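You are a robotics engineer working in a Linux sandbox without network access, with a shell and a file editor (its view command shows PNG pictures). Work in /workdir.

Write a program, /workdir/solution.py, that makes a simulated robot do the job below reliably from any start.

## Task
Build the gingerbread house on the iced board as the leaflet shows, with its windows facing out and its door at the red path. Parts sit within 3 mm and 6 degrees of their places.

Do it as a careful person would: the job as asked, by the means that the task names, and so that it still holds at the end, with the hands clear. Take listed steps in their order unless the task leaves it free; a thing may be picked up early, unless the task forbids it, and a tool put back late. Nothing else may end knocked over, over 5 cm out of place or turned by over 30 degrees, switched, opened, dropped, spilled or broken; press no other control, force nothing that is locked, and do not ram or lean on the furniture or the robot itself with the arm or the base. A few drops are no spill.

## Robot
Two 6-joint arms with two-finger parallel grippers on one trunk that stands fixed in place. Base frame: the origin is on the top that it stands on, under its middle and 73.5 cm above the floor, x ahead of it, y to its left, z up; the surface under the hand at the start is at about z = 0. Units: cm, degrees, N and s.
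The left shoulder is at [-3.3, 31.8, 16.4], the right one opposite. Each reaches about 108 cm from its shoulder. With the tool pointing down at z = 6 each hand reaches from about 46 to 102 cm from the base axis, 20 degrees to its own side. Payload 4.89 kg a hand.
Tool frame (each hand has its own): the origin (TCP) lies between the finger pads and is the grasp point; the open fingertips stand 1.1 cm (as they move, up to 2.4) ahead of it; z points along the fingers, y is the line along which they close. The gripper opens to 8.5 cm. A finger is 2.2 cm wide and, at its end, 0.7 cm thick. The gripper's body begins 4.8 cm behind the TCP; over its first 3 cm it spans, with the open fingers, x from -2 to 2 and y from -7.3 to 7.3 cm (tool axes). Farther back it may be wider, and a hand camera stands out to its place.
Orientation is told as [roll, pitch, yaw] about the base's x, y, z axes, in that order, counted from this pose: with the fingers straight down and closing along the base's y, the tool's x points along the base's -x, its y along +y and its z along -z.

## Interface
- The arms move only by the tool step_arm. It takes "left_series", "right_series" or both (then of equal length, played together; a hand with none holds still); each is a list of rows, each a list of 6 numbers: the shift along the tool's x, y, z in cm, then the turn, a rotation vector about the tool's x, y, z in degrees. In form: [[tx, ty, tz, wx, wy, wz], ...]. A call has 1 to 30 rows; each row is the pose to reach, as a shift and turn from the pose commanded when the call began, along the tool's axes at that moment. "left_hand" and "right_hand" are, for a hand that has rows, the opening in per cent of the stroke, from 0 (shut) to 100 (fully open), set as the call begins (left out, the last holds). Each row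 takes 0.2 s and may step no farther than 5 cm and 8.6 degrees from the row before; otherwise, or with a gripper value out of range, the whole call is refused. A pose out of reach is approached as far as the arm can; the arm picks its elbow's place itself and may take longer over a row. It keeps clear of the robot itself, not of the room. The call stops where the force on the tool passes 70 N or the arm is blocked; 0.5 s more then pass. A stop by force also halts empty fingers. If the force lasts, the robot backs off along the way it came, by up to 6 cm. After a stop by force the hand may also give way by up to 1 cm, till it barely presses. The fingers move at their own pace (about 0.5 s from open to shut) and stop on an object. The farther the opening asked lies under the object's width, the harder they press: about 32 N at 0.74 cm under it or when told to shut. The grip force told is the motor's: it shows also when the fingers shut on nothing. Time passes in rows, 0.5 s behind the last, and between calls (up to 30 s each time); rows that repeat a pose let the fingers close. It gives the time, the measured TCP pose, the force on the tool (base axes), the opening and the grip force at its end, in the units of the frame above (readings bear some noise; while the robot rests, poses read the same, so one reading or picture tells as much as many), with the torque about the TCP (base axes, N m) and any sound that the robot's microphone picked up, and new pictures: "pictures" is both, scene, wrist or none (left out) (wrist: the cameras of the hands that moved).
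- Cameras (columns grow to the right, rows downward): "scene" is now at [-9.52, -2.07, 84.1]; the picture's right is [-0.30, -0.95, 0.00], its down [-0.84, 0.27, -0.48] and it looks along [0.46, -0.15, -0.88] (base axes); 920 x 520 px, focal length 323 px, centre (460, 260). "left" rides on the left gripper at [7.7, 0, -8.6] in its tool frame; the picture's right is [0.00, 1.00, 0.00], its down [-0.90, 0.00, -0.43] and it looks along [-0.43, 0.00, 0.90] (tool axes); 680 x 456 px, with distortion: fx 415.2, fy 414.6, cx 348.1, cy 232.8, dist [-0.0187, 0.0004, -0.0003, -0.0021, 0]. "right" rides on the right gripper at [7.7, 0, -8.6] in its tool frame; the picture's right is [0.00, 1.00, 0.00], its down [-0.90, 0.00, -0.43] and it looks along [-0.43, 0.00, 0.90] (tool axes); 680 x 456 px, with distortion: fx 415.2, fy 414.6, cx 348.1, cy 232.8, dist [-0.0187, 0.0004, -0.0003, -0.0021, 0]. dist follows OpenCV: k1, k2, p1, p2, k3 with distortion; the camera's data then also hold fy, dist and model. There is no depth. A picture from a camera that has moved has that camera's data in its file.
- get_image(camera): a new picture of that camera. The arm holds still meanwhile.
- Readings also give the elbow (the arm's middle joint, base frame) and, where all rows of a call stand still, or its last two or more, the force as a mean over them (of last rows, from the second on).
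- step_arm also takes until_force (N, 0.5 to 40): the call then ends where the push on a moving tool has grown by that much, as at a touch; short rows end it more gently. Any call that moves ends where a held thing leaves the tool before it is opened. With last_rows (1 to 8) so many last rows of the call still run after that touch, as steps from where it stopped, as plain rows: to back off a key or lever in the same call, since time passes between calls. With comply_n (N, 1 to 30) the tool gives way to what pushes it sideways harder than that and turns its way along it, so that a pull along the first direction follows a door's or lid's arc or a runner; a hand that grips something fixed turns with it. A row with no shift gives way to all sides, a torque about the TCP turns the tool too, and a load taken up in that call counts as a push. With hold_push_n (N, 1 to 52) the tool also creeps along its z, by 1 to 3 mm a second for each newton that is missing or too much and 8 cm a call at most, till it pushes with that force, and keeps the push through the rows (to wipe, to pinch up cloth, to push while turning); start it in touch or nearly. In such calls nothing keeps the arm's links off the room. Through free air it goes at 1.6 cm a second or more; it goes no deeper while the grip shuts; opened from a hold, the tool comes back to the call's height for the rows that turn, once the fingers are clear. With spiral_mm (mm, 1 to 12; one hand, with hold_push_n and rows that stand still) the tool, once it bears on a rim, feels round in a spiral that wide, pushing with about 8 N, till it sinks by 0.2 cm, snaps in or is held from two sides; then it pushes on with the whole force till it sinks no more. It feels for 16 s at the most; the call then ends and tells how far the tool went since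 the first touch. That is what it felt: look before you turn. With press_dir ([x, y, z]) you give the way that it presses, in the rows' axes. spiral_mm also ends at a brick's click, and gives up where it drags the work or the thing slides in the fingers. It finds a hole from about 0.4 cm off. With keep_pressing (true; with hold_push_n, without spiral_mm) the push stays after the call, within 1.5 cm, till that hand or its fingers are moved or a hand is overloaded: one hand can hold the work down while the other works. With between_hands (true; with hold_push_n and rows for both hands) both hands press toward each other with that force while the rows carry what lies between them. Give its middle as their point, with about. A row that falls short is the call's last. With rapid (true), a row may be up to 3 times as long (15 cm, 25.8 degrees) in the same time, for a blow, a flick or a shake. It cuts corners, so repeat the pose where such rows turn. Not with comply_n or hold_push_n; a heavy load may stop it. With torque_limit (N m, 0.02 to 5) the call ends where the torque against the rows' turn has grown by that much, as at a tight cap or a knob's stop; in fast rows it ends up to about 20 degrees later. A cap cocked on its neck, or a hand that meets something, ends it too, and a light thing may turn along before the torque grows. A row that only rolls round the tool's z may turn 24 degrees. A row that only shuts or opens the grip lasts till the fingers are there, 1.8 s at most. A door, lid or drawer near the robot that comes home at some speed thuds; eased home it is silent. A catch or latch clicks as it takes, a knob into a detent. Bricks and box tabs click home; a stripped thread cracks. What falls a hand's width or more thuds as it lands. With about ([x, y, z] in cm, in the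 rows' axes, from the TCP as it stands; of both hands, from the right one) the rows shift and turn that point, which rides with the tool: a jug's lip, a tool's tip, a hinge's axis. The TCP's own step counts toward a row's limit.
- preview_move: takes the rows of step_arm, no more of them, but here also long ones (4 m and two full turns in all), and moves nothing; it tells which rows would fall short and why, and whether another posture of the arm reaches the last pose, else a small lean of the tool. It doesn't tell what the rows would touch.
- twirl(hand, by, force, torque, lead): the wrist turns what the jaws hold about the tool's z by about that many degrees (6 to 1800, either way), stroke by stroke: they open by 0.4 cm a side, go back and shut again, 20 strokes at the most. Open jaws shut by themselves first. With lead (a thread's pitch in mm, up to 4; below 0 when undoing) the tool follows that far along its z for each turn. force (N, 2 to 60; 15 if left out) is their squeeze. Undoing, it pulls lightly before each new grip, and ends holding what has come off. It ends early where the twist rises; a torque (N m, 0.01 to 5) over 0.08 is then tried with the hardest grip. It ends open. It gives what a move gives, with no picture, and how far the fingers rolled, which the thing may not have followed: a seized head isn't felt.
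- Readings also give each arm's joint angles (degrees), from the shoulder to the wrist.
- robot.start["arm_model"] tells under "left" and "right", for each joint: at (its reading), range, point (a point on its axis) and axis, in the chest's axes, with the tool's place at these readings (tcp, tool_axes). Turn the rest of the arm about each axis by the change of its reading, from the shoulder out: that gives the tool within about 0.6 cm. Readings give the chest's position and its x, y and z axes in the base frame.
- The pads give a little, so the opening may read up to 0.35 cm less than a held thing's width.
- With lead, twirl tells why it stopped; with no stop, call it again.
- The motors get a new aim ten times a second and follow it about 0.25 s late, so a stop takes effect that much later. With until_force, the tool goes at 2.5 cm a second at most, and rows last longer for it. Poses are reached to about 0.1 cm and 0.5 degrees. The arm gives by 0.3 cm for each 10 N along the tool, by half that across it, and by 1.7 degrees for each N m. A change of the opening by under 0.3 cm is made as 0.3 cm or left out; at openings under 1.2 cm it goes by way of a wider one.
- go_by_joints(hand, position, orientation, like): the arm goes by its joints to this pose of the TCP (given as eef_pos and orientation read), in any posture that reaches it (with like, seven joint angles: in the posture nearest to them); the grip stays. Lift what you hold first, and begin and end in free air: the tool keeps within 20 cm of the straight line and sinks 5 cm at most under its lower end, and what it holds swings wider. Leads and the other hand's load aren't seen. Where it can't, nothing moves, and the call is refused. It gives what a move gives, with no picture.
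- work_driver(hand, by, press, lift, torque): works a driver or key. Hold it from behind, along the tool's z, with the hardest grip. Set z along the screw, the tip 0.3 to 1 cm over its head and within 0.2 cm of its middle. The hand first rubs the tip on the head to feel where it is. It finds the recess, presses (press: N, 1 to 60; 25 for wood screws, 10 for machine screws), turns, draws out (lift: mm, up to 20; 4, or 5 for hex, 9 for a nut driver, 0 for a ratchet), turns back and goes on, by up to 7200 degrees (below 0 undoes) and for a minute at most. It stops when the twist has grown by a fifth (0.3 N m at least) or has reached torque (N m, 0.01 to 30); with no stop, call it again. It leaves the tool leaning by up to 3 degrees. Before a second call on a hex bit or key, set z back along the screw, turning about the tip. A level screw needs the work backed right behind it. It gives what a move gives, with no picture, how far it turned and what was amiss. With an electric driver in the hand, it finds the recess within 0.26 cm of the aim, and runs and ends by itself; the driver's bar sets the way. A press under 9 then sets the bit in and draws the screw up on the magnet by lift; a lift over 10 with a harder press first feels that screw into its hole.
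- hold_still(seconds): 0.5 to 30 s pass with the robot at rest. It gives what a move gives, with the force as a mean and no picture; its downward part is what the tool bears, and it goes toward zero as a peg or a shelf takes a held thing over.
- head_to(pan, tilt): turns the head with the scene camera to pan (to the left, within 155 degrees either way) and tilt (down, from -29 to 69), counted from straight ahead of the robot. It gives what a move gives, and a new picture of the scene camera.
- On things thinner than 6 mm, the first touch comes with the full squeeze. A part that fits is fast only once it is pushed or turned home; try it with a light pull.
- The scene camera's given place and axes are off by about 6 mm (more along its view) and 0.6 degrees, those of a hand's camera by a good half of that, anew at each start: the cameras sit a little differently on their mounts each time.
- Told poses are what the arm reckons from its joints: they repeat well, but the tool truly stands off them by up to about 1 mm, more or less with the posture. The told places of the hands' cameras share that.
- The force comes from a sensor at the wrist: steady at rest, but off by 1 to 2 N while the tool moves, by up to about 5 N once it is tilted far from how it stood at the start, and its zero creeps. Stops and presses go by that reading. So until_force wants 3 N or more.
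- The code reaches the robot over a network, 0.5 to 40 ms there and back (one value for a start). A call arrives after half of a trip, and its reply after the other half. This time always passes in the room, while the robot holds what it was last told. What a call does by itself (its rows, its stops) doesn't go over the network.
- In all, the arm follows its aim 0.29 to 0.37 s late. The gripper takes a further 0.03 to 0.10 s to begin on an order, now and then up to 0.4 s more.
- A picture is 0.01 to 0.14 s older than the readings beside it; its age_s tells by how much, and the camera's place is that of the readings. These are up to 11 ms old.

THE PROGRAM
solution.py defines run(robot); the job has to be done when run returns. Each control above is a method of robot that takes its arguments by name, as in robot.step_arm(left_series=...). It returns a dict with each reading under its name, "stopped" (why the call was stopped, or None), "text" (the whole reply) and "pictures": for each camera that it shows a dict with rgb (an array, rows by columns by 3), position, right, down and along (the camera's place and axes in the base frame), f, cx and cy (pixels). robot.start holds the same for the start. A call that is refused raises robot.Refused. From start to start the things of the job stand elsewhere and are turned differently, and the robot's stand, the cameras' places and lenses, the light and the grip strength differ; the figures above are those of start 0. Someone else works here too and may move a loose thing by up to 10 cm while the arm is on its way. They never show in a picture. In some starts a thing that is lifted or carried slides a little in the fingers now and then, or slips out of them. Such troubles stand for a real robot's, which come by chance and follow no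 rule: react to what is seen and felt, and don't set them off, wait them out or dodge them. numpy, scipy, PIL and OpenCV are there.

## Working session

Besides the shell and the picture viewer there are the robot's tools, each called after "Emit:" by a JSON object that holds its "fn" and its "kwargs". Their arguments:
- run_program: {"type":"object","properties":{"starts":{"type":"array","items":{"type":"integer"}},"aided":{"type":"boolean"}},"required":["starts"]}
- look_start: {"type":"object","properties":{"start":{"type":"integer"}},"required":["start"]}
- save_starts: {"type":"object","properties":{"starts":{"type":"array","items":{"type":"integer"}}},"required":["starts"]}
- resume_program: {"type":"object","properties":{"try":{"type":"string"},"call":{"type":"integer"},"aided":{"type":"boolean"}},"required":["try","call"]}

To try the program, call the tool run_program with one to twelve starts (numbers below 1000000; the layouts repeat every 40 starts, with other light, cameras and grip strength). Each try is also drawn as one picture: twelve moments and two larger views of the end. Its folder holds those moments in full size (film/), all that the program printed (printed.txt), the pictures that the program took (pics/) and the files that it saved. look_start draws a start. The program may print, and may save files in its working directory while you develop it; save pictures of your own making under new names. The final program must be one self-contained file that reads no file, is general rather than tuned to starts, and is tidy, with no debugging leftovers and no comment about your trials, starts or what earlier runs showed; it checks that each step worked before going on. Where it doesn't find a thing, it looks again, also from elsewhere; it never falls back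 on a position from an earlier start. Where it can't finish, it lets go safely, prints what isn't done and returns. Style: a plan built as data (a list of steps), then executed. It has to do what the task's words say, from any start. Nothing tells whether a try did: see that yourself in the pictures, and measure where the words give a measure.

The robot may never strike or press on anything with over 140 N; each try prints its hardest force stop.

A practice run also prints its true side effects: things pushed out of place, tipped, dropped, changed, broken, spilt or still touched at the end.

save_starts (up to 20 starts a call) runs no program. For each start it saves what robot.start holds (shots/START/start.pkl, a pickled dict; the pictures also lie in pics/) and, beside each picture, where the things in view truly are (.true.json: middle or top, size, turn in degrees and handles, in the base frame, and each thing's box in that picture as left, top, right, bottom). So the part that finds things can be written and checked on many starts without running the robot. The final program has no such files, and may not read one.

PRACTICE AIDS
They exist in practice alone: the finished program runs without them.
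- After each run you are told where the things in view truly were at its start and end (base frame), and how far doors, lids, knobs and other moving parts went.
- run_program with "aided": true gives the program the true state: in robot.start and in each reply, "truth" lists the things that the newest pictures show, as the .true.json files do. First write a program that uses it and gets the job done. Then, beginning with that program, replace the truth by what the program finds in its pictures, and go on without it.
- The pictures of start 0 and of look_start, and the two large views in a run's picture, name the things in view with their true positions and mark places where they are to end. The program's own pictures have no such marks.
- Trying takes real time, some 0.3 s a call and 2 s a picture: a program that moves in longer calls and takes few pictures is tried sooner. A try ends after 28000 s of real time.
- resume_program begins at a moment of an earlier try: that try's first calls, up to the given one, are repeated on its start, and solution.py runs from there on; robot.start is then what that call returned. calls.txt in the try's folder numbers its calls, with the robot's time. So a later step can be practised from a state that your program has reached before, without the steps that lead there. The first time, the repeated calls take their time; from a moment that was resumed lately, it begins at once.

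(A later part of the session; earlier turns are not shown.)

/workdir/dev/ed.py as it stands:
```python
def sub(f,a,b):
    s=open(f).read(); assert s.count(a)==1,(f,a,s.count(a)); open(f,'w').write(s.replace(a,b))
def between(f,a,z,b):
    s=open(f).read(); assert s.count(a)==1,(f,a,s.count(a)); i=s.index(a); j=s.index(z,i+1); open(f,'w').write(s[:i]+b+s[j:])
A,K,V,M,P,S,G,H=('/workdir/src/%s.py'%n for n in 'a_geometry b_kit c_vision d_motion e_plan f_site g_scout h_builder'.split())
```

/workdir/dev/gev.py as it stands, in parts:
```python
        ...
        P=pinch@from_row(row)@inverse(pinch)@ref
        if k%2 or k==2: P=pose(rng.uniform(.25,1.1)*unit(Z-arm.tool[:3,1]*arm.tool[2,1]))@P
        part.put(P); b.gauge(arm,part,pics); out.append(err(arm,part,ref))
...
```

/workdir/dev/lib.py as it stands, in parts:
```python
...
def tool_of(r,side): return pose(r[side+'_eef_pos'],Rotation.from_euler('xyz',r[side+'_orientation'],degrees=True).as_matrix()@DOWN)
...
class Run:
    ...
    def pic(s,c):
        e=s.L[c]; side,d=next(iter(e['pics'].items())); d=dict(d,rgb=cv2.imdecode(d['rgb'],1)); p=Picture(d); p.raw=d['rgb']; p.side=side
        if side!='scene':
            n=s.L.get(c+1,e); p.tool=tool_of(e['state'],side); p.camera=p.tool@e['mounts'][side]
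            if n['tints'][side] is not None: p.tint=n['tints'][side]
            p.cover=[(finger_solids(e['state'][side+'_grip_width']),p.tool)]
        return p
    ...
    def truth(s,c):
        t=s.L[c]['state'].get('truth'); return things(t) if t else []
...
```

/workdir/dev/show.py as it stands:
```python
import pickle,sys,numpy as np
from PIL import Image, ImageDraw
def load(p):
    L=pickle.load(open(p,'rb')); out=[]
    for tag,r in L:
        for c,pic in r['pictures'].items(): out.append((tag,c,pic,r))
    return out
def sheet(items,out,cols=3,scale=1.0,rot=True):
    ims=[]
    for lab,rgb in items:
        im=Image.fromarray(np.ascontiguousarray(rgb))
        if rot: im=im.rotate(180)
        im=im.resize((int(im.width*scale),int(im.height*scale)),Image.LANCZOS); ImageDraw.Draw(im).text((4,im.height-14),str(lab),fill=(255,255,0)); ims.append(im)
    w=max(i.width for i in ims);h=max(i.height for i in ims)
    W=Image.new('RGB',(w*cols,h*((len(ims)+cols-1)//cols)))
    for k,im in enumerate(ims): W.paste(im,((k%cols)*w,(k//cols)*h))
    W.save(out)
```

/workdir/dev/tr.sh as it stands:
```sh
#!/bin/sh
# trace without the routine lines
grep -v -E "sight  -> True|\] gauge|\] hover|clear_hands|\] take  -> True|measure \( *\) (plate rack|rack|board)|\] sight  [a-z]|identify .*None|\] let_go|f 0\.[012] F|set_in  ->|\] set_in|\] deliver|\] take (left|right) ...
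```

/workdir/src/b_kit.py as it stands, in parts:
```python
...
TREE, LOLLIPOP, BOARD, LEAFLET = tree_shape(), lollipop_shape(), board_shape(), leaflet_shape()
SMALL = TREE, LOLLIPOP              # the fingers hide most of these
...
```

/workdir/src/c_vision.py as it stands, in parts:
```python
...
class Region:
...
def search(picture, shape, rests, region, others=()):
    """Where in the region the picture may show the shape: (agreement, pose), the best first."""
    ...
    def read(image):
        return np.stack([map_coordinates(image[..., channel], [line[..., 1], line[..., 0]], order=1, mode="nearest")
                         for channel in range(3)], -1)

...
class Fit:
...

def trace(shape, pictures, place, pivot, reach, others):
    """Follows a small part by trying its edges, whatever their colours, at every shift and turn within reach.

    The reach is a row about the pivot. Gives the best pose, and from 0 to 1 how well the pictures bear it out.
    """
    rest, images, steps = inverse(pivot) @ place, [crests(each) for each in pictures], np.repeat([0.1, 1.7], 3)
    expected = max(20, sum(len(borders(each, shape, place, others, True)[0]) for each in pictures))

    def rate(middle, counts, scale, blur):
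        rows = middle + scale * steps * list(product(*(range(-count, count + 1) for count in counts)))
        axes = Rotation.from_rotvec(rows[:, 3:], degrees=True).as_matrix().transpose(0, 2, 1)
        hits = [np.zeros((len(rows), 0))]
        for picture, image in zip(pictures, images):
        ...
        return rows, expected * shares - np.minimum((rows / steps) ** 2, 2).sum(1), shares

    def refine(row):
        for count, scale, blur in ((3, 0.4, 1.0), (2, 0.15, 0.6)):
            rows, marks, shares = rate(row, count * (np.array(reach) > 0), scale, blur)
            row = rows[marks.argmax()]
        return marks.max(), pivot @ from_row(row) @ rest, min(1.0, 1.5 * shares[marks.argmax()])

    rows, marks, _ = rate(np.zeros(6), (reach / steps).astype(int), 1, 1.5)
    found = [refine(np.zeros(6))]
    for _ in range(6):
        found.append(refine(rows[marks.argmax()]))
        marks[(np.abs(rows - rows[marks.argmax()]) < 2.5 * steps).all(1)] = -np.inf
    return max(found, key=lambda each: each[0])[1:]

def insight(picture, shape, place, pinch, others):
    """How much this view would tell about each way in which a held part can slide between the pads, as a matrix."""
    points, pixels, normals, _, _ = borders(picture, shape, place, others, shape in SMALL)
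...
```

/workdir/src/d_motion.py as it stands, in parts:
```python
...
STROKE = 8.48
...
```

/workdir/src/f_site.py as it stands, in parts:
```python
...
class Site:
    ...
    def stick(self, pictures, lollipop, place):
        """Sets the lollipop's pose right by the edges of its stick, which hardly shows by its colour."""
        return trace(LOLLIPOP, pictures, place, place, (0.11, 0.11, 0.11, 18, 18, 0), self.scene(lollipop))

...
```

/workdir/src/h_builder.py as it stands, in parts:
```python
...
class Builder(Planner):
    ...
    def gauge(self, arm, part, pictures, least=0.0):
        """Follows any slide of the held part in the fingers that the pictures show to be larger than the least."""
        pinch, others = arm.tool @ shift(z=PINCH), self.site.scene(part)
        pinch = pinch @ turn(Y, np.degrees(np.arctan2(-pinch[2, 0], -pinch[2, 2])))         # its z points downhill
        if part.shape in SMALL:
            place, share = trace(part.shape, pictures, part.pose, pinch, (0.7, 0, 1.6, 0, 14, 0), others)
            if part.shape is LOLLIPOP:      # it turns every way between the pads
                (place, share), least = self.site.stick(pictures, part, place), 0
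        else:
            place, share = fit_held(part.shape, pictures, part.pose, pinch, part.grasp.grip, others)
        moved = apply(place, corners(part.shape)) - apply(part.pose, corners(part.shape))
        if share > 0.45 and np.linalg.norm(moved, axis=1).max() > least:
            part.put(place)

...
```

```bash
cd /workdir && python - <<'E'
exec(open('/workdir/dev/lib.py').read())
for r in sorted(os.listdir('runs')):
    if not os.path.exists(f'runs/{r}/log.pkl') or int(r[:3])<14: continue
    try: R=Run(r)
    except Exception: continue
    out=[]
    for c,e in R.L.items():
        s=e.get('side')
        if not s or 'args' not in e: continue
        cmd=e['args'].get(s+'_hand')
        if cmd is None or not 1.7<cmd*STROKE/100<1.9 or not e['stack'] or e['stack'][-1]!='take': continue
        st=e['state']; T=tool_of(st,s)
        ch=[t for k in range(c-6,c+3) if k in R.L for t in R.truth(k) if 'chim' in t['name'] and np.linalg.norm(t['centre']-T[:3,3])<4]
        if not ch: continue
        t=ch[0]; d=(t['centre']-T[:3,3])@T[:3,:3]
        out.append(f"{s[0]} cmd{cmd*STROKE/100:.2f} w{st[s+'_grip_width']} f{st[s+'_finger_force']} dyaw{(st[s+'_orientation'][2]-t['yaw']+45)%180-45:.0f} dy{d[1]:.2f} tl{np.degrees(np.arccos(-T[2,2])):.0f}")
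    if out: print(r[1:3],r[9:],' | '.join(out))
E
```

```text
14 1 r cmd1.76 w1.92 f4.3 dyaw-1 dy-0.02 tl0
14 10 r cmd1.76 w1.91 f4.4 dyaw90 dy0.01 tl15
14 17 r cmd1.76 w1.92 f4.9 dyaw-2 dy0.01 tl0
14 4 r cmd1.76 w1.97 f3.0 dyaw90 dy-0.00 tl0 | r cmd1.72 w1.9 f4.2 dyaw90 dy-0.00 tl0
14 5 r cmd1.76 w1.95 f3.7 dyaw-1 dy-0.01 tl15 | r cmd1.72 w1.92 f5.0 dyaw-1 dy-0.01 tl15
14 6 l cmd1.76 w1.91 f5.8 dyaw92 dy0.04 tl0
21 1 l cmd1.76 w1.96 f4.1 dyaw90 dy-0.01 tl1
22 0 r cmd1.76 w1.92 f4.2 dyaw90 dy0.07 tl0
22 13 r cmd1.76 w1.9 f5.1 dyaw-2 dy-0.01 tl0
22 3 r cmd1.76 w1.92 f4.5 dyaw1 dy-0.01 tl0
22 6 l cmd1.76 w1.91 f6.6 dyaw0 dy-0.02 tlnan
22 8 r cmd1.76 w1.97 f4.1 dyaw91 dy0.00 tl0
34 13 r cmd1.86 w1.97 f2.5 dyaw-1 dy0.10 tl0
34 6 l cmd1.86 w1.96 f3.7 dyaw1 dy0.07 tl0
34 7 r cmd1.86 w1.95 f2.6 dyaw-1 dy-0.03 tl15
34 9 r cmd1.86 w1.96 f2.9 dyaw91 dy0.05 tl0
35 0 r cmd1.86 w1.96 f2.5 dyaw91 dy0.01 tl0
35 22 l cmd1.86 w1.96 f3.0 dyaw-0 dy0.08 tl0
37 43 r cmd1.86 w1.95 f3.0 dyaw-2 dy0.00 tl0
37 47 r cmd1.86 w1.97 f1.1 dyaw0 dy-0.05 tl15 | r cmd1.83 w1.97 f1.7 dyaw0 dy-0.05 tl15 | r cmd1.86 w1.9 f0.7 dyaw90 dy-0.02 tl15 | r cmd1.83 w1.9 f1.2 dyaw90 dy-0.02 tl15 | r cmd1.86 w1.97 f0.6 dyaw90 dy0.01 tl15 | r cmd1.83 w1.9 f2.4 dyaw90 dy0.01 tl15
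37 49 r cmd1.86 w1.96 f2.9 dyaw-2 dy0.02 tl0
37 55 r cmd1.86 w1.96 f3.9 dyaw90 dy0.01 tl0
37 58 r cmd1.86 w1.96 f3.5 dyaw1 dy-0.03 tl0
37 71 r cmd1.86 w1.97 f3.4 dyaw0 dy0.03 tl0
37 72 r cmd1.86 w1.96 f2.7 dyaw90 dy0.10 tl0
37 79 r cmd1.86 w1.85 f0.1 dyaw-1 dy0.14 tl0 | r cmd1.83 w1.85 f0.0 dyaw-1 dy0.13 tl0 | r cmd1.86 w1.96 f3.8 dyaw91 dy0.04 tl1<stdin>:16: RuntimeWarning: invalid value encountered in arccos
```

```bash
cd /workdir && python - <<'E'
import re,glob,collections
D=collections.defaultdict(list)
for f in sorted(glob.glob('runs/03[4-7]*/trace.txt')):
    cur=None
    for l in open(f):
        m=re.search(r'\] take (left|right) (\w+) grasp([\d.]+)',l)
        if m: cur=[m[2]+m[3],[]]; D[cur[0]].append(cur[1]); W=float(m[3]); continue
        if cur and ('take  ->' in l or 'SETBACK' in l or 'let_go' in l): cur=None
        m=re.search(r'\. (left|right) w ([\d.]+) f ([\d.]+)',l)
        if cur and m and float(m[2])<W+.15: cur[1].append(float(m[3]))
for k,v in D.items():
    v=[x for x in v if x]; print(k,len(v),'first: min/med/max',min(x[0] for x in v),sorted(x[0] for x in v)[len(v)//2],max(x[0] for x in v),'multi:',[x for x in v if len(x)>1])
E
grep -l "broke" runs/*/*.txt 2>/dev/null | head
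```

```text
wall0.6 46 first: min/med/max 0.0 6.6 39.5 multi: [[2.6, 3.3], [0.0, 0.1], [2.7, 3.6], [2.9, 4.0], [2.3, 3.7], [34.5, 0.1]]
gable0.6 35 first: min/med/max 2.7 6.4 8.2 multi: [[2.7, 5.6]]
roof1.64 36 first: min/med/max 4.0 7.5 11.7 multi: [[6.5, 0.0]]
wafer2.2 16 first: min/med/max 0.5 1.9 3.0 multi: [[0.5, 1.6], [0.7, 2.2], [0.6, 2.5], [1.0, 3.2]]
chimney2.0 17 first: min/med/max 0.1 2.9 3.9 multi: [[1.1, 1.7], [0.7, 1.2], [0.6, 2.4], [0.1, 0.0]]
tree0.6 29 first: min/med/max 2.5 7.8 39.1 multi: [[2.5, 4.0]]
lollipop2.2 16 first: min/med/max 0.0 11.0 18.9 multi: [[0.0, 0.0]]
wall6.0 13 first: min/med/max 0.1 2.0 3.9 multi: [[0.6, 1.3, 1.8, 2.1, 3.0], [0.1, 1.2, 1.7, 1.7, 3.2], [0.2, 0.8, 1.5, 0.6, 0.6, 0.3, 0.6, 0.4, 0.5], [0.5, 1.3, 1.2, 1.8, 2.6, 3.3], [2.6, 4.0, 5.4, 1.1], [3.9, 4.9, 7.1, 0.0], [1.8, 5.6, 8.5], [2.4, 4.2, 5.7, 5.4], [2.0, 2.0, 0.3, 3.2], [2.3, 3.8, 0.5, 0.9], [1.7, 0.4, 0.5, 0.9], [3.1, 2.7, 4.6, 1.8], [2.7, 3.6, 6.1]]
lollipop0.44 4 first: min/med/max 14.0 33.9 34.5 multi: []
```

```bash
cd /workdir && dev/tr.sh 037_start47 150 | awk '/do left wall/{n++} n==1||n==2' | awk '/choose/{f=1} f' | head -90
```

```text
[28 117s] choose left wall -> (Move(0.77 left wall <23.46,-18.47,0.37 h-89.9 t0.1> grasp0.6<0.00,0.00,6.25 h-0.0 t0.0> to wall<36.17,-35.84,1.34 h-178
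[30 124s] wall -> (<23.51,-18.45,0.35 h-89.9 t0.1> 0.47) 
[31 127s] wall -> (<23.51,-18.42,0.38 h-89.9 t0.2> 0.61) 
[32 130s] wall -> (<23.52,-18.45,0.36 h-89.9 t0.2> 0.57) 
[35 134s] . left w 0.61 f 3.6 F [-0.4, -1.1, 0.0] z 6.55 
[36 136s] TRUE [ 0.07 0.04 -0.06] yaw -90.0 tilt 0 vs <23.55,-18.43,4.64 h-90.3 t0.3>
[37 141s] TRUE [ 0.03 -0.04 -0.02] yaw -177.0 tilt 0 vs <36.22,-35.85,4.88 h-177.5 t0.1>
[37 141s] show left wall wall<36.15,-35.86,1.35 h-178.0 t0.2>
[38 166s] TRUE [ 0.02 0. -0.04] yaw -178.0 tilt 1 vs <36.22,-35.78,5.06 h-178.4 t0.5>
[39 172s] . left w 0.61 f 3.8 F [0.2, -1.1, 0.1] z 7.91 touch
[39 172s] TRUE [ 0.08 -0. -0.08] yaw -178.0 tilt 3 vs <36.16,-35.88,1.72 h-177.9 t0.5>
[40 173s] TRUE [ 0.07 0.04 -0.08] yaw -178.0 tilt 3 vs <36.15,-35.92,1.92 h-177.9 t0.5>
[40 173s] lower left wall <36.15,-35.86,1.35 h-178.0 t0.2> [ 0. -0. 1.] .. -> 0.57 
[41 176s] TRUE [ 0.08 -0. -0.08] yaw -178.0 tilt 2 vs <36.07,-35.89,5.02 h-177.9 t0.1>
[42 177s] TRUE [ 0.01 0.05 -0.05] yaw -178.0 tilt 2 vs <36.21,-35.84,5.05 h-177.9 t0.1>
[43 183s] . left w 0.61 f 3.8 F [0.5, -1.3, 0.8] z 7.86 touch
[43 183s] TRUE [ 0.04 -0.01 -0.03] yaw -178.0 tilt 3 vs <36.13,-35.88,1.67 h-178.4 t0.1>
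[44 184s] TRUE [ 0.03 -0.02 -0.05] yaw -178.0 tilt 3 vs <36.12,-35.87,1.75 h-178.4 t0.1>
[44 184s] lower left wall <36.15,-35.86,1.35 h-178.0 t0.2> [ 0. -0. 1.] .. -> 0.40 
[45 185s] TRUE [ 0.04 -0.02 -0.07] yaw -178.0 tilt 3 vs <36.13,-35.87,2.23 h-177.9 t0.1>
[46 186s] TRUE [ 0.03 -0.04 -0.11] yaw -178.0 tilt 3 vs <36.32,-35.85,2.19 h-177.9 t0.1>
[47 189s] . left w 0.61 f 4.1 F [-0.2, -1.3, -1.0] z 7.77 touch
[47 189s] TRUE [-0.02 0.01 -0.12] yaw -178.0 tilt 2 vs <36.29,-35.89,1.58 h-177.9 t0.5>
[48 190s] TRUE [-0.01 0.01 -0.05] yaw -178.0 tilt 2 vs <36.30,-35.89,1.75 h-177.9 t0.5>
[48 190s] lower left wall <36.27,-35.85,1.35 h-178.0 t0.2> [ 0. -0. 1.] .. -> 0.40 
[49 191s] TRUE [ 0.03 -0.01 -0.09] yaw -178.0 tilt 2 vs <36.22,-35.77,2.21 h-178.3 t0.4>
[50 192s] TRUE [ 0.08 0. -0.05] yaw -178.0 tilt 2 vs <36.07,-35.88,2.15 h-178.3 t0.5>
[51 195s] . left w 0.61 f 3.3 F [-0.2, -0.5, 1.2] z 7.84 touch
[51 195s] TRUE [ 0.02 -0.01 -0.15] yaw -178.0 tilt 4 vs <36.02,-35.88,1.65 h-177.8 t0.2>
[52 196s] TRUE [ 0.03 -0.02 -0.14] yaw -178.0 tilt 3 vs <36.03,-35.87,1.76 h-177.8 t0.2>
[52 196s] lower left wall <36.03,-35.86,1.35 h-178.0 t0.2> [ 0. -0. 1.] .. -> 0.41 
[53 197s] TRUE [ 0.12 -0.02 -0.07] yaw -178.0 tilt 3 vs <36.02,-35.87,2.23 h-177.8 t0.2>
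[54 198s] TRUE [ 0.11 -0.05 -0.12] yaw -178.0 tilt 4 vs <36.19,-35.93,2.18 h-178.3 t0.5>
[55 201s] . left w 0.61 f 3.6 F [0.8, 0.0, 0.3] z 7.83 touch
[55 201s] TRUE [ 0.11 -0.02 -0.16] yaw -178.0 tilt 4 vs <36.10,-35.97,1.64 h-177.9 t0.1>
[56 202s] TRUE [ 0.08 -0.02 -0.08] yaw -178.0 tilt 4 vs <36.17,-35.97,1.72 h-177.8 t0.2>
[56 202s] lower left wall <36.16,-35.98,1.35 h-178.0 t0.2> [ 0. -0. 1.] .. -> 0.37 
[57 203s] TRUE [ 0.02 -0.05 -0.09] yaw -178.0 tilt 4 vs <36.11,-36.04,2.21 h-178.0 t0.1>
[58 204s] TRUE [ 0.04 0.04 -0.09] yaw -178.0 tilt 3 vs <36.14,-35.74,2.21 h-178.3 t0.0>
[59 207s] . left w 0.61 f 3.4 F [0.6, -0.4, 0.7] z 7.84 touch
[59 207s] TRUE [ 0.09 -0.03 -0.05] yaw -178.0 tilt 3 vs <36.19,-35.74,1.65 h-177.8 t0.5>
[60 208s] TRUE [ 0.07 -0.03 -0.08] yaw -178.0 tilt 3 vs <36.17,-35.74,1.72 h-177.8 t0.5>
[60 208s] lower left wall <36.15,-35.74,1.35 h-178.0 t0.2> [ 0. -0. 1.] .. -> 0.37 
[61 209s] TRUE [ 0.06 0.01 -0.1 ] yaw -178.0 tilt 4 vs <36.16,-35.81,2.20 h-177.8 t0.0>
[62 210s] TRUE [ 0.06 0.01 -0.14] yaw -178.0 tilt 4 vs <36.33,-35.79,2.16 h-178.3 t0.6>
[63 213s] . left w 0.61 f 3.9 F [-0.8, -0.7, 0.4] z 7.75 touch
[63 213s] TRUE [ 0.11 -0.01 -0.14] yaw -178.0 tilt 2 vs <36.40,-35.88,1.56 h-178.3 t0.2>
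[64 214s] TRUE [-0. 0. -0.07] yaw -178.0 tilt 2 vs <36.39,-35.90,1.73 h-178.3 t0.1>
[64 214s] lower left wall <36.40,-35.85,1.35 h-178.0 t0.2> [ 0. -0. 1.] .. -> 0.38 
[65 215s] TRUE [ 0.1 0.03 -0.15] yaw -178.0 tilt 2 vs <36.50,-35.80,2.15 h-177.8 t0.5>
[66 216s] TRUE [ 0.01 -0.01 -0.15] yaw -178.0 tilt 2 vs <35.80,-35.88,2.15 h-177.8 t0.2>
[67 219s] . left w 0.61 f 4.0 F [0.7, -0.8, 0.8] z 7.79 touch
[67 219s] TRUE [ 0.06 -0.02 -0.2 ] yaw -178.0 tilt 4 vs <35.95,-35.86,1.60 h-178.1 t0.4>
[68 220s] TRUE [ 0.04 -0.04 -0.15] yaw -178.0 tilt 3 vs <35.94,-35.84,1.75 h-178.1 t0.4>
[68 220s] lower left wall <35.90,-35.87,1.35 h-178.0 t0.2> [ 0. -0. 1.] .. -> 0.40 
[69 221s] TRUE [ 0.03 -0.05 -0.15] yaw -178.0 tilt 3 vs <35.93,-35.83,2.15 h-178.1 t0.4>
[70 222s] TRUE [ 0.07 0.01 -0.16] yaw -178.0 tilt 4 vs <36.16,-36.11,2.24 h-178.1 t0.1>
[71 225s] . left w 0.61 f 3.3 F [1.3, 0.9, -1.3] z 7.92 touch
[71 225s] TRUE [-0.04 0.07 -0.17] yaw -178.0 tilt 2 vs <36.16,-36.05,1.73 h-177.9 t0.4>
[72 226s] TRUE [ 0.02 0.05 -0.13] yaw -177.0 tilt 1 vs <36.12,-36.13,1.97 h-177.8 t0.3>
[72 226s] lower left wall <36.16,-36.11,1.35 h-178.0 t0.2> [ 0. -0. 1.] .. -> 0.62 
[73 227s] TRUE [ 0.06 -0.01 -0.09] yaw -178.0 tilt 1 vs <36.24,-36.10,2.41 h-178.4 t0.3>
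[74 228s] TRUE [ 0.04 0.01 -0.2 ] yaw -178.0 tilt 1 vs <36.14,-35.69,2.40 h-177.8 t0.3>
[75 231s] . left w 0.61 f 4.0 F [0.6, -1.3, 0.9] z 8.15 touch
[75 231s] TRUE [ 0. 0.01 -0.14] yaw -178.0 tilt 1 vs <36.10,-35.59,1.96 h-177.9 t0.3>
[76 232s] TRUE [-0.03 -0.01 -0.18] yaw -178.0 tilt 1 vs <36.06,-35.58,2.02 h-177.9 t0.3>
[76 232s] lower left wall <36.14,-35.61,1.36 h-178.0 t0.2> [ 0. -0. 1.] .. -> 0.67 
[77 235s] TRUE [ 0.04 0.02 -0.2 ] yaw -178.0 tilt 1 vs <36.14,-35.60,5.10 h-177.9 t0.3>
[77 235s] SETBACK in set_in the wall does not go in
[77 235s] do left wall
[78 240s] TRUE [-0.04 -0.02 -0.18] yaw -90.0 tilt 0 vs <23.59,-18.42,4.52 h-90.3 t0.4>
[78 240s] show left wall wall<23.51,-18.42,0.37 h-90.0 t0.3>
[79 271s] TRUE [-0.04 -0.02 -0.19] yaw -90.0 tilt 0 vs <23.59,-18.42,4.51 h-89.8 t0.4>
[80 277s] . left w 0.61 f 4.1 F [0.4, -0.9, -0.1] z 7.04 
[80 277s] TRUE [ 0.02 -0.05 -0.15] yaw -90.0 tilt 1 vs <23.45,-18.45,0.85 h-89.8 t0.5>
[81 279s] . left w 0.61 f 4.1 F [0.8, -0.3, -0.4] z 6.55 
[81 279s] TRUE [ 0.04 -0.02 -0.14] yaw -90.0 tilt 0 vs <23.48,-18.36,0.36 h-90.2 t0.1>
[81 279s] lower left wall <23.51,-18.42,0.37 h-90.0 t0.3> [-0. -0.01 1. ] .. -> -0.01 
[83 283s] wall -> (<23.50,-18.36,0.43 h-90.1 t1.2> 0.72) 
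[83 283s] wall -> (<23.51,-18.36,0.43 h-90.0 t1.2> 0.40) 
[83 283s] sits () wall -> False 
[83 283s] retrieve wall
[90 306s] seek -> (<23.47,-18.37,0.37 h-89.7 t0.6> 0.72) 
[90 306s] NOTED wall <23.47,-18.37,0.37 h-89.7 t0.6> askew False depth 1.2 (array([-0. , -0.04, 0.04]), -90.0, 0)
[90 306s] inspect 
[90 306s] choose left wall -> (Move(0.75 left wall <23.51,-18.42,0.37 h-90.0 t0.3> grasp0.6<0.00,0.00,6.25 h180.0 t0.0> to wall<36.15,-35.86,1.35 h-17
[92 314s] wall -> (<23.51,-18.45,0.37 h-90.1 t0.3> 0.69) 
[93 317s] wall -> (<23.49,-18.50,0.38 h-90.1 t0.5> 0.66) 
[94 321s] wall -> (<23.52,-18.43,0.36 h-90.1 t0.2> 0.78) 
[97 324s] . left w 0.61 f 2.3 F [-0.2, -0.8, -0.1] z 6.64 
```

```bash
cd /workdir && dev/tr.sh 037_start58 190 | grep -B9 -A14 "SETBACK" | cut -c1-190
```

```text
[140 430s] NOTED roof <35.31,-7.14,8.09 h89.1 t40.0> left roof (array([-0.03, 0.13, -0.04]), 89.0, 40)
[140 430s] do right roof
[140 430s] choose right roof -> (Move(1.70 left roof <23.91,-35.80,-0.02 h-9.4 t0.0> grasp1.64<-0.31,0.00,3.20 h-90.0 t0.0> to roof<35.21,-13.86,8.09 h-90.9 t40.0>)) 
[144 446s] roof -> (<23.81,-35.80,-0.17 h-9.1 t0.1> 0.93) 
[145 449s] roof -> (<23.81,-35.78,-0.23 h-9.0 t0.1> 0.85) 
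[146 453s] roof -> (<23.81,-35.80,-0.17 h-9.1 t0.1> 0.93) 
[149 456s] . left w 1.6 f 7.9 F [-0.1, 0.2, -0.8] z 2.99 
[150 458s] TRUE [-0.05 0.05 -0.17] yaw -9.0 tilt 0 vs <23.74,-35.76,2.83 h-9.1 t0.1>
[151 459s] TRUE [5.52 0.21 2.95] yaw -15.0 tilt 0 vs <27.84,-30.32,3.91 h-31.4 t11.7>
[151 459s] SETBACK in hover the left arm was stopped on its way
[151 459s] do right roof
[152 462s] retrieve roof
[159 484s] seek -> (<24.79,-34.46,-0.12 h-15.1 t1.3> 0.58) cpu5.3
[159 484s] NOTED roof <24.79,-34.46,-0.12 h-15.1 t1.3> askew True depth 0.0 (array([0.03, 0.05, 0.12]), -15.0, 0)
[159 484s] inspect 
[165 512s] roof -> (<35.43,-7.11,8.00 h89.8 t40.3> 0.79) 
[165 512s] roof -> (<35.42,-7.10,8.01 h89.8 t40.3> 0.54) 
[165 512s] roof -> (<35.43,-7.11,8.00 h89.8 t40.3> 0.64) 
[165 512s] roof -> (<35.43,-7.11,8.00 h89.8 t40.3> 0.98) 
[165 512s] roof -> (<35.43,-7.11,8.00 h89.8 t40.3> 0.87) 
[165 512s] sits ( ) roof -> True 
[165 512s] choose right roof -> (Move(0.79 left roof <24.79,-34.46,-0.12 h-15.1 t1.3> grasp1.64<-0.31,0.00,3.20 h90.0 t0.0> to roof<35.33,-13.91,8.06 h-91.1 t39.9>)) 
[168 522s] roof -> (<24.82,-34.42,-0.18 h-15.3 t0.4> 0.81) 
[168 522s] roof -> (<24.86,-34.40,-0.19 h-15.1 t0.4> 0.95) 
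--
[286 855s] sits ( ) tree -> True 
[286 855s] NOTED tree <38.12,-19.52,1.38 h-90.6 t0.0> right tree (array([0.08, 0.02, 0.02]), -91.0, 0)
[286 855s] do lollipop
[286 855s] choose lollipop -> (Move(9.03 right lollipop <39.11,-39.42,1.10 h173.2 t87.3> grasp2.2<-0.17,1.92,0.14 h-159.0 t82.0> to lollipop<29.33,-18.93,5.68 h179.4 t0.0>)) cpu1.2
[290 870s] lollipop -> (<39.32,-39.87,1.10 h170.3 t84.7> 0.73) 
[290 870s] trace -> (<39.32,-39.87,1.09 h169.9 t84.2> 0.84) cpu1.4
[291 874s] lollipop -> (<39.31,-39.87,1.11 h170.3 t84.9> 0.60) 
[291 874s] trace -> (<39.33,-39.87,1.11 h169.9 t84.6> 0.75) cpu1.7
[292 879s] . right w 4.2 f 0.6 F [-0.4, -0.4, 1.3] z 4.02 touch
[293 881s] SETBACK in take the hand touched something on its way to the lollipop
[293 881s] do lollipop
[293 881s] choose lollipop -> (Move(1.63 right lollipop <39.33,-39.87,1.11 h169.8 t84.6> grasp0.44<0.00,2.00,-3.00 h-135.0 t90.0> to lollipop<33.96,-30.44,1.10 h0.0 t85.0>)) cpu1.8
[295 886s] lollipop -> (<39.33,-39.87,1.10 h170.4 t84.2> 0.93) 
[295 886s] trace -> (<39.33,-39.89,1.07 h170.4 t84.2> 1.00) cpu1.3
[296 890s] lollipop -> (<39.33,-39.87,1.10 h170.5 t84.2> 0.89) 
[296 890s] trace -> (<39.33,-39.89,1.09 h170.5 t84.2> 1.00) cpu1.7
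[297 896s] lollipop -> (<39.34,-39.87,1.11 h170.4 t84.7> 0.71) 
[297 896s] trace -> (<39.33,-39.94,1.08 h170.4 t77.5> 0.89) cpu2.0
[297 896s] take -> False cpu5.2
[297 896s] do lollipop
[297 896s] choose lollipop -> (Move(3.88 right lollipop <39.33,-39.94,1.08 h170.4 t77.5> grasp0.44<0.00,2.27,-3.00 h-135.0 t90.0> to lollipop<33.96,-30.44,1.10 h0.0 t85.0>)) cpu1.6
[298 901s] lollipop -> (<39.31,-39.92,1.10 h170.5 t84.1> 0.90) 
[298 901s] trace -> (<39.31,-39.92,1.10 h170.5 t83.8> 0.99) cpu1.2
[298 901s] take -> False cpu1.3
```

```bash
cd /workdir && grep -v "fit_views\|  \. " runs/037_start72/trace.txt | sed 's/^ *//' | awk '/choose/{exit} 1' | cut -c1-130 | head -70
```

```text
[0 0s] do left wall
[0 0s] clear_hands 
[0 0s] find_bench 
[6 13s] identify  whole -> (<32.39,12.68,-0.26 h-90.3 t0.2> 0.52) cpu4.2
[7 22s] identify  whole -> (<32.41,12.01,0.29 h-89.8 t0.5> 0.62) cpu2.0
[8 27s] identify  whole -> (<36.93,-9.86,0.05 h-87.6 t0.2> 0.69) cpu4.2
[8 27s] identify  whole -> (<55.84,-8.84,0.03 h-88.6 t0.0> 0.23) cpu1.2
[9 36s] identify  whole -> (<57.70,-10.34,0.23 h-90.0 t0.3> 0.40) 
[9 36s] identify  whole -> (<43.35,-35.02,0.03 h-90.0 t0.2> 0.47) cpu1.1
[9 36s] identify  whole -> (<31.90,-32.71,-0.01 h-172.0 t0.1> 0.63) 
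[9 36s] identify  whole -> (None 0.00) 
[9 36s] identify  whole -> (<21.06,-7.22,-0.14 h44.2 t0.0> 0.77) 
[9 36s] identify  whole -> (<12.23,-9.39,-0.08 h50.9 t0.0> 0.80) 
[9 36s] identify  whole -> (<40.51,-41.39,1.15 h100.1 t85.0> 0.12) 
[11 47s] identify  whole -> (<16.89,-24.77,0.21 h93.9 t0.0> 0.62) 
[11 47s] identify  whole -> (<40.66,-42.30,1.11 h122.0 t85.0> 0.19) 
[13 56s] identify  whole -> (None 0.00) 
[14 63s] identify  whole -> (None 0.00) 
[16 72s] identify  whole -> (None 0.00) 
[17 77s] identify  whole -> (None 0.00) 
[18 84s] identify  whole -> (None 0.00) 
[19 90s] identify  whole -> (None 0.00) 
[23 110s] identify  whole -> (None 0.00) 
[23 110s] do left wall
[23 110s] clear_hands 
[25 124s] identify  whole -> (None 0.00) 
[26 128s] identify  whole -> (<40.71,-41.44,1.12 h-136.8 t85.0> 0.32) 
[27 133s] identify  whole -> (<41.14,-41.92,1.15 h-175.6 t85.0> 0.64) 
[27 133s] calibrate right
[33 155s] measure () lollipop -> (<40.59,-41.91,1.10 h-176.1 t84.5> 0.92) 
[33 155s] trace  -> (<40.60,-41.91,1.10 h-176.4 t87.9> 0.99) cpu1.1
[33 155s] calibrate left
[41 191s] measure () rack -> (<32.45,11.58,-0.03 h-90.1 t0.2> 0.94) 
[41 191s] measure () leaflet -> (<58.05,-10.86,0.02 h-90.2 t0.1> 0.63) 
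[41 191s] measure () rack -> (<43.41,-35.19,0.00 h-89.9 t0.0> 0.90) 
[41 191s] measure () roof -> (<32.00,-32.78,-0.01 h-172.1 t0.0> 1.00) 
[41 191s] measure () wafer -> (<21.31,-7.33,-0.01 h43.5 t0.0> 0.98) 
[41 191s] measure () chimney -> (<12.55,-9.45,-0.01 h51.4 t0.0> 0.98) 
[41 191s] measure () roof -> (<16.98,-24.33,0.00 h93.6 t0.0> 0.98) 
```

```bash
cd /workdir && dev/tr.sh 037_start58 170 | awk '/^\[298 /{f=1} f' | cut -c1-170 | head -80; python - <<'E'
exec(open('/workdir/dev/lib.py').read())
R=Run('037_start58'); print(R.L[151]['state']['stopped'], R.L[151]['state']['left_finger_force'])
ims=[]
for c in (290,291,295,297):
    p=R.pic(c); t=[t for t in R.L[c]['things'] if 'lolli' in t[0]][0]; 
    tr=[x for x in R.truth(c) if 'lolli' in x['name']]; print(c,tr and (tr[0]['centre'],tr[0]['yaw'],tr[0]['tilt']))
    ims.append((str(c),p.raw))
R=Run('037_start72')
for c in (9,11): ims.append((f'72 {c}',R.pic(c).raw))
sheet(ims,'/tmp/a.png',3,0.6,False)
E
```

```text
[298 901s] lollipop -> (<39.31,-39.92,1.10 h170.5 t84.1> 0.90) 
[298 901s] trace -> (<39.31,-39.92,1.10 h170.5 t83.8> 0.99) cpu1.2
[298 901s] take -> False cpu1.3
[298 901s] do lollipop
[298 901s] choose lollipop -> (Move(1.68 right lollipop <39.31,-39.92,1.10 h170.5 t83.8> grasp0.44<0.00,2.00,-3.00 h-135.0 t90.0> to lollipop<33.96,-30.44,1.10 h0.0 t85.0
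[299 906s] lollipop -> (<39.33,-39.89,1.10 h170.4 t84.4> 0.88) 
[299 906s] trace -> (<39.33,-39.89,1.10 h170.4 t84.4> 1.00) cpu1.3
[300 910s] lollipop -> (<39.31,-39.87,1.10 h170.5 t84.4> 0.86) 
[300 910s] trace -> (<39.31,-39.87,1.10 h170.5 t84.4> 1.00) cpu1.8
[301 915s] lollipop -> (<39.34,-39.86,1.11 h170.5 t84.7> 0.75) 
[301 915s] trace -> (<39.33,-39.89,1.08 h170.2 t84.4> 0.87) cpu1.9
[304 920s] . right w 0.47 f 14.3 F [-0.1, 0.2, 0.2] z 3.39 
[305 922s] TRUE [0. 0.01 0.01] yaw 168.0 tilt 95 vs <39.36,-39.88,4.04 h170.4 t84.4>
[305 922s] lay_down right lollipop lollipop<33.96,-30.44,1.10 h0.0 t85.0>
[306 927s] TRUE [ 0.05 0.05 -0. ] yaw -50.0 tilt 91 vs <33.62,-33.08,7.14 h-49.4 t88.1>
[307 930s] TRUE [ 0.04 -0.04 -0. ] yaw -2.0 tilt 95 vs <33.96,-30.51,4.16 h0.0 t85.1>
[308 936s] . right w 0.47 f 14.4 F [-0.3, 0.0, 0.1] z 3.36 
[308 936s] TRUE [ 0.08 -0.07 0.02] yaw -2.0 tilt 95 vs <33.93,-30.47,1.09 h0.0 t85.1>
[308 936s] lower right lollipop <33.96,-30.44,1.10 h0.0 t85.0> [0. 0. 1.] .. -> -0.01 
[310 940s] do lollipop
[310 940s] retrieve lollipop
[317 965s] trace -> (<34.00,-30.50,1.10 h178.2 t83.1> 0.78) cpu4.1
[317 965s] seek -> (<34.00,-30.50,1.10 h178.2 t83.1> 0.58) cpu10.2
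[317 965s] NOTED lollipop <34.00,-30.50,1.10 h178.2 t83.1> askew True depth 0.0 (array([ 0. , -0.04, -0.1 ]), -2.0, 95)
[317 965s] inspect 
[325 1006s] chimney -> (<39.13,-10.49,12.46 h-89.8 t0.5> 0.93) 
[325 1006s] chimney -> (<39.13,-10.49,12.46 h-89.8 t0.5> 0.94) 
[325 1006s] chimney -> (<39.12,-10.51,12.48 h-89.8 t0.4> 0.89) 
[325 1006s] chimney -> (<39.13,-10.49,12.47 h-89.8 t0.5> 0.89) 
[325 1006s] chimney -> (<39.13,-10.49,12.45 h-89.8 t0.5> 0.96) 
[325 1006s] sits ( ) chimney -> True 
[325 1006s] tree -> (<38.21,-19.48,1.40 h-90.3 t0.0> 0.84) 
[325 1006s] tree -> (<38.21,-19.49,1.40 h-90.2 t0.1> 0.88) 
[325 1006s] tree -> (<38.21,-19.48,1.40 h-90.3 t0.0> 0.00) 
[325 1006s] tree -> (<38.21,-19.47,1.40 h-90.3 t0.1> 0.80) 
[325 1006s] tree -> (<38.21,-19.49,1.41 h-90.3 t0.1> 0.91) 
[325 1006s] sits ( ) tree -> True 
[325 1006s] tree -> (<30.73,-1.45,1.37 h-89.8 t0.1> 0.85) 
[325 1006s] tree -> (<30.73,-1.45,1.37 h-89.8 t0.1> 0.00) 
[325 1006s] tree -> (<30.73,-1.46,1.37 h-89.8 t0.1> 0.89) 
[325 1006s] tree -> (<30.73,-1.45,1.37 h-89.9 t0.2> 0.89) 
[325 1006s] tree -> (<30.74,-1.45,1.37 h-89.8 t0.1> 0.74) 
[325 1006s] sits ( ) tree -> True 
[325 1006s] choose lollipop -> (Move(1.62 right lollipop <34.00,-30.50,1.10 h0.1 t83.1> grasp2.2<0.00,1.55,0.90 h90.0 t45.0> to lollipop<29.40,-19.00,5.66 h-165.1 t0.2>))
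[329 1023s] lollipop -> (<34.01,-30.51,1.10 h0.1 t83.8> 0.78) 
[329 1023s] lollipop -> (<34.01,-30.53,1.08 h0.1 t83.9> 0.83) 
[330 1026s] lollipop -> (<34.01,-30.53,1.09 h0.2 t84.0> 0.78) 
[330 1026s] lollipop -> (<34.01,-30.53,1.08 h0.2 t84.1> 0.87) 
[331 1029s] lollipop -> (<34.01,-30.52,1.08 h0.3 t84.1> 0.81) 
[331 1029s] lollipop -> (<33.99,-30.52,1.08 h0.1 t84.2> 0.83) 
[334 1033s] . right w 2.07 f 11.8 F [-0.3, -0.6, 0.9] z 2.54 
[335 1034s] TRUE [-0.08 0. 0.04] yaw -2.0 tilt 95 vs <34.01,-30.51,4.11 h0.6 t83.7>
[336 1040s] TRUE [-0.06 0. 0.08] yaw -176.0 tilt 33 vs <31.37,-21.70,19.41 h154.9 t33.0>
[337 1044s] TRUE [-0.04 0.03 0.01] yaw -141.0 tilt 1 vs <29.34,-19.03,9.43 h-165.2 t0.3>
[340 1052s] TRUE [-0.03 0.02 0.01] yaw -141.0 tilt 1 vs <29.33,-19.03,9.43 h-165.2 t0.3>
[340 1052s] trace -> (<29.33,-19.04,9.44 h-165.2 t1.1> 0.77) 
[340 1052s] trace -> (<29.33,-19.04,9.44 h-165.2 t1.1> 0.81) cpu1.6
[341 1054s] TRUE [-0.04 0.05 -0.01] yaw -141.0 tilt 0 vs <29.45,-18.90,9.31 h-165.2 t0.5>
[342 1061s] . right w 2.07 f 11.4 F [-0.2, 0.2, 0.5] z 6.74 
[342 1061s] TRUE [0.03 0.02 0.07] yaw -141.0 tilt 0 vs <29.43,-18.92,5.82 h-165.7 t0.3>
[342 1061s] lower right lollipop <29.38,-18.91,5.72 h-165.6 t0.1> [-0. 0. 1.] .. -> 0.10 
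[343 1062s] . right w 2.07 f 12.1 F [-0.2, 0.0, 0.7] z 6.74 
[348 1068s] trace -> (<29.37,-18.91,5.76 h-165.6 t0.3> 0.73) 
[348 1068s] sits ( ) lollipop -> True 
[348 1068s] NOTED lollipop <29.38,-18.91,5.72 h-165.6 t0.1> lollipop (array([0.01, 0.01, 0.03]), -142.0, 0)
[348 1068s] inspect 
[359 1105s] trace -> (<29.40,-18.95,5.83 h-90.1 t1.0> 0.80) 
[359 1105s] sits ( ) lollipop -> True 
[359 1105s] chimney -> (<39.12,-10.53,12.45 h-90.0 t0.6> 0.91) 
[359 1105s] chimney -> (<39.12,-10.52,12.45 h-89.9 t0.6> 0.93) 
[359 1105s] chimney -> (<39.11,-10.54,12.47 h-90.0 t0.6> 0.89) 
[359 1105s] chimney -> (<39.12,-10.53,12.45 h-90.0 t0.6> 0.87) 
[359 1105s] chimney -> (<39.11,-10.52,12.44 h-89.9 t0.7> 0.97) 
[359 1105s] sits ( ) chimney -> True 
[359 1105s] tree -> (<38.19,-19.52,1.39 h-90.5 t0.1> 0.84) 
[359 1105s] tree -> (<38.19,-19.53,1.39 h-90.5 t0.1> 0.82) 
[359 1105s] tree -> (<38.19,-19.52,1.39 h-90.5 t0.1> 0.00) 
[359 1105s] tree -> (<38.19,-19.52,1.39 h-90.5 t0.2> 0.82) 
[359 1105s] tree -> (<38.19,-19.53,1.40 h-90.5 t0.1> 0.89) 
[359 1105s] sits ( ) tree -> True 
stopped in row 4 (left hand): the held thing left the tool; the commanded pose is now the measured one 0.0
290 ([39.1, -41.5, 1.2], 169.0, 95)
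291 ([39.1, -41.5, 1.2], 169.0, 95)
295 ([39.1, -41.5, 1.2], 169.0, 95)
297 ([39.1, -41.5, 1.2], 169.0, 95)
```

View /tmp/a.png

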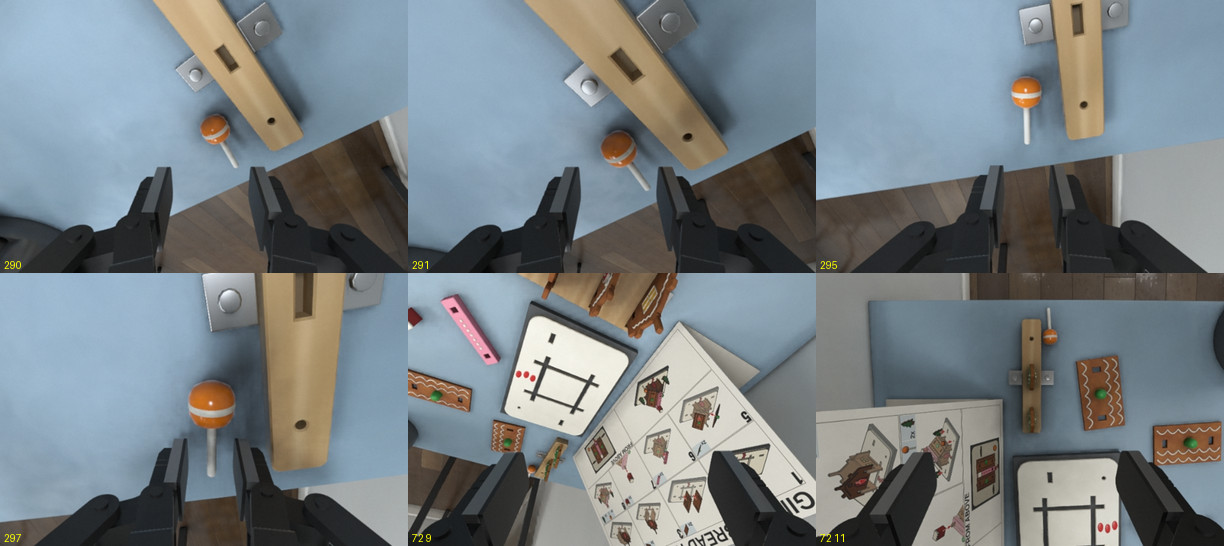

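```bash
cd /workdir && sed -i 's/rng.uniform(.25,1.1)/rng.uniform(.25,2.2)/' dev/gev.py && (timeout 280 python dev/gev.py tree 4 2 > /tmp/g_old.txt 2>&1; tail -1 /tmp/g_old.txt) && cat > /tmp/e.py <<'E'
exec(open('/workdir/dev/ed.py').read())
sub(V,'''def trace(shape, pictures, place, pivot, reach, others):
    """Follows a small part by trying its edges, whatever their colours, at every shift and turn within reach.

    The reach is a row about the pivot. Gives the best pose, and from 0 to 1 how well the pictures bear it out.
''','''def trace(shape, pictures, place, pivot, reach, others, lead=0.0):
    """Follows a small part by trying its edges, whatever their colours, at every shift and turn within reach.

    The reach is a row about the pivot, counted from the lead along the pivot's z. Gives the best pose, and
    from 0 to 1 how well the pictures bear it out.
''')
sub(V,"rows, marks, _ = rate(np.zeros(6), (reach / steps).astype(int), 1, 1.5)","rows, marks, _ = rate(np.r_[lead * Z, 0, 0, 0], (reach / steps).astype(int), 1, 1.5)")
sub(V,"key=lambda each: each[0])[1:]\n\ndef insight","key=lambda each: each[0])[1:]\n\n\ndef insight")
between(H,"        if part.shape in SMALL:\n            place, share = trace(","        else:\n            place, share = fit_held",'''        if part.shape is TREE:
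            place, share = trace(TREE, pictures, part.pose, pinch, (0.21, 0, 1.51, 0, 14, 0), others, 1.0)
        elif part.shape is LOLLIPOP:        # it turns every way between the pads
            place, _ = trace(LOLLIPOP, pictures, part.pose, pinch, (0.7, 0, 1.6, 0, 14, 0), others)
            (place, share), least = self.site.stick(pictures, part, place), 0
''')
E
python /tmp/e.py; timeout 280 python dev/gev.py tree 4 2 > /tmp/g_new.txt 2>&1; cut -c1-200 /tmp/g_new.txt | sed -E 's/true-dr .* true-g/g/'
```

```text
perturbed: foot ok 0.65 z ok 0.66 pitch ok 0.75
21s1:214   0.08  0.01  -1.2 g [-0.02 -0.01  0.07] -1  | 0.08  0.01  -1.2 | 0.05  0.02  -0.9 | 0.08  0.05  -1.7 | 0.05  0.01  -0.9 0s
22s0:260   0.00 -0.00  -0.0 g [ 0.02 -0.07 -0.01] -0  | 0.06  0.00  -1.5 | 0.02 -0.02  -0.7 | 0.83  2.06 -19.0 | 0.01 -0.03  -0.5 0s
22s13:203  0.09  0.02  -0.9 g [-0.05 -0.01 -0.05] 1  | 0.10  0.01  -1.3 | 0.08  0.04  -0.9 | 0.54  1.76   8.0 | 0.07  0.03  -0.7 0s
22s13:292  0.08  0.00  -0.9 g [-0.04  0.    0.07] -1  | 0.09  0.00  -1.0 | 0.06 -0.01  -0.7 | 0.08 -0.02  -0.6 | 0.07 -0.00  -0.7 0s
22s13:374  0.01  0.06   0.3 g [ 0.04  0.01 -0.04] -0  | 0.02  0.06   0.4 | 0.02  0.06   0.3 | 0.05  0.08   1.8 | 0.02  0.06   0.5 0s
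22s3:232   0.02 -1.42  -0.3 g [ 0.05  0.06 -0.04] -0 SLID | 0.02  0.00   0.2 | 0.02  0.01  -0.0 | 0.84  1.30   8.8 | 0.02  0.02  -0.0 0s
22s6:228   0.13  0.02   0.3 g [0.01 0.02 0.05] -0  | 0.24 -0.07   3.8 | 0.05  0.06   0.5 | 0.13  0.01  -0.5 | 0.24 -0.09   4.0 0s
22s8:237   0.03  0.08   1.1 g [-0.04  0.03 -0.13] -2  | 0.06  0.07   1.8 | 0.03  0.17   0.5 | 0.52  0.68  -8.3 | 0.04  0.15   0.7 0s
22s8:295   0.01  0.03   0.9 g [-0.03 -0.    0.03] -0  | 0.54 -0.01  -7.7 | 0.02  0.06  -0.0 | 0.49  0.57   7.7 | 0.05  0.28   0.3 0s
34s13:261  0.26  0.08   2.3 g [ 0.05  0.01 -0.06] -1  | 0.26  0.08   2.3 | 0.23  0.06  -0.3 | 0.27  0.11   2.3 | 0.26  0.10   2.2 0s
34s6:295   0.12 -0.00  -0.9 g [ 0.02 -0.02  0.04] -1  | 0.25 -0.04   3.1 | 0.08  0.01   0.9 | 0.67  1.48   8.3 | 0.24 -0.07   3.3 0s
34s7:255   0.22  0.12   1.9 g [ 0.   -0.09 -0.06] -2  | 0.23  0.12   2.2 | 0.14  0.17   0.9 | 0.74  1.35   8.9 | 0.06  0.16   0.3 0s
34s9:246   0.06 -0.01  -0.7 g [-0.04  0.02  0.07] 1  | 0.25  0.02   3.1 | 0.01  1.83   0.5 | 0.65  1.63  -8.0 | 0.04  1.78   0.3 0s
35s22:279  0.01  0.02  -0.5 g [ 0.01 -0.07 -0.01] 0  | 0.12  0.08   2.0 | 0.01  0.10   0.7 | 0.14 -0.05   3.9 | 0.01  0.09   0.8 0s
37s43:228  0.12 -0.01   0.4 g [0.01 0.1  0.03] -1  | 0.19 -0.02   2.6 | 0.10 -0.02   0.0 | 0.65  2.01   8.0 | 0.10 -0.01   0.2 0s
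37s47:389  0.03  0.04   0.7 g [-0.07 -0.02  0.05] -1  | 0.02  0.03  -0.1 | 0.01  0.02  -0.3 | 0.03  0.03   0.8 | 0.02  0.04   0.4 0s
37s49:266  0.17  0.11   1.9 g [-0.09  0.01 -0.01] -2  | 0.19  0.12   1.9 | 0.17  0.13   1.6 | 0.18  0.14   1.6 | 0.13  0.14   1.2 0s
37s55:245  0.15  0.05   0.7 g [-0.02  0.   -0.03] 1  | 0.21  0.06   2.4 | 0.06  0.10   0.7 | 0.22  0.08   2.2 | 0.14  0.09   1.4 0s
37s58:241  0.04 -0.25  -0.2 g [-0.03  0.01 -0.01] 1 SLID | 0.00  0.02  -0.2 | 0.01  0.01  -0.0 | 0.00  0.01   0.0 | 0.01  0.01  -0.3 0s
37s71:213  0.14  0.08  -0.9 g [ 0.05 -0.01 -0.04] -1  | 0.21  0.09  -0.3 | 0.03  1.61   0.3 | 0.64  1.91   8.0 | 0.03  1.62   0.3 0s
37s72:240  0.12  0.04  -0.7 g [-0.   -0.04 -0.02] 0  | 0.14  0.03  -1.6 | 0.10  0.11   0.0 | 0.63  1.80   8.0 | 0.10  0.12   0.0 0s
37s79:227  0.05  0.03   0.3 g [-0.04  0.02 -0.02] -0  | 0.04  0.03   0.3 | 0.04  0.03   0.3 | 0.03  0.09  -4.0 | 0.04  0.03   0.3 0s
perturbed: foot ok 0.67 z ok 0.77 pitch ok 0.77
```

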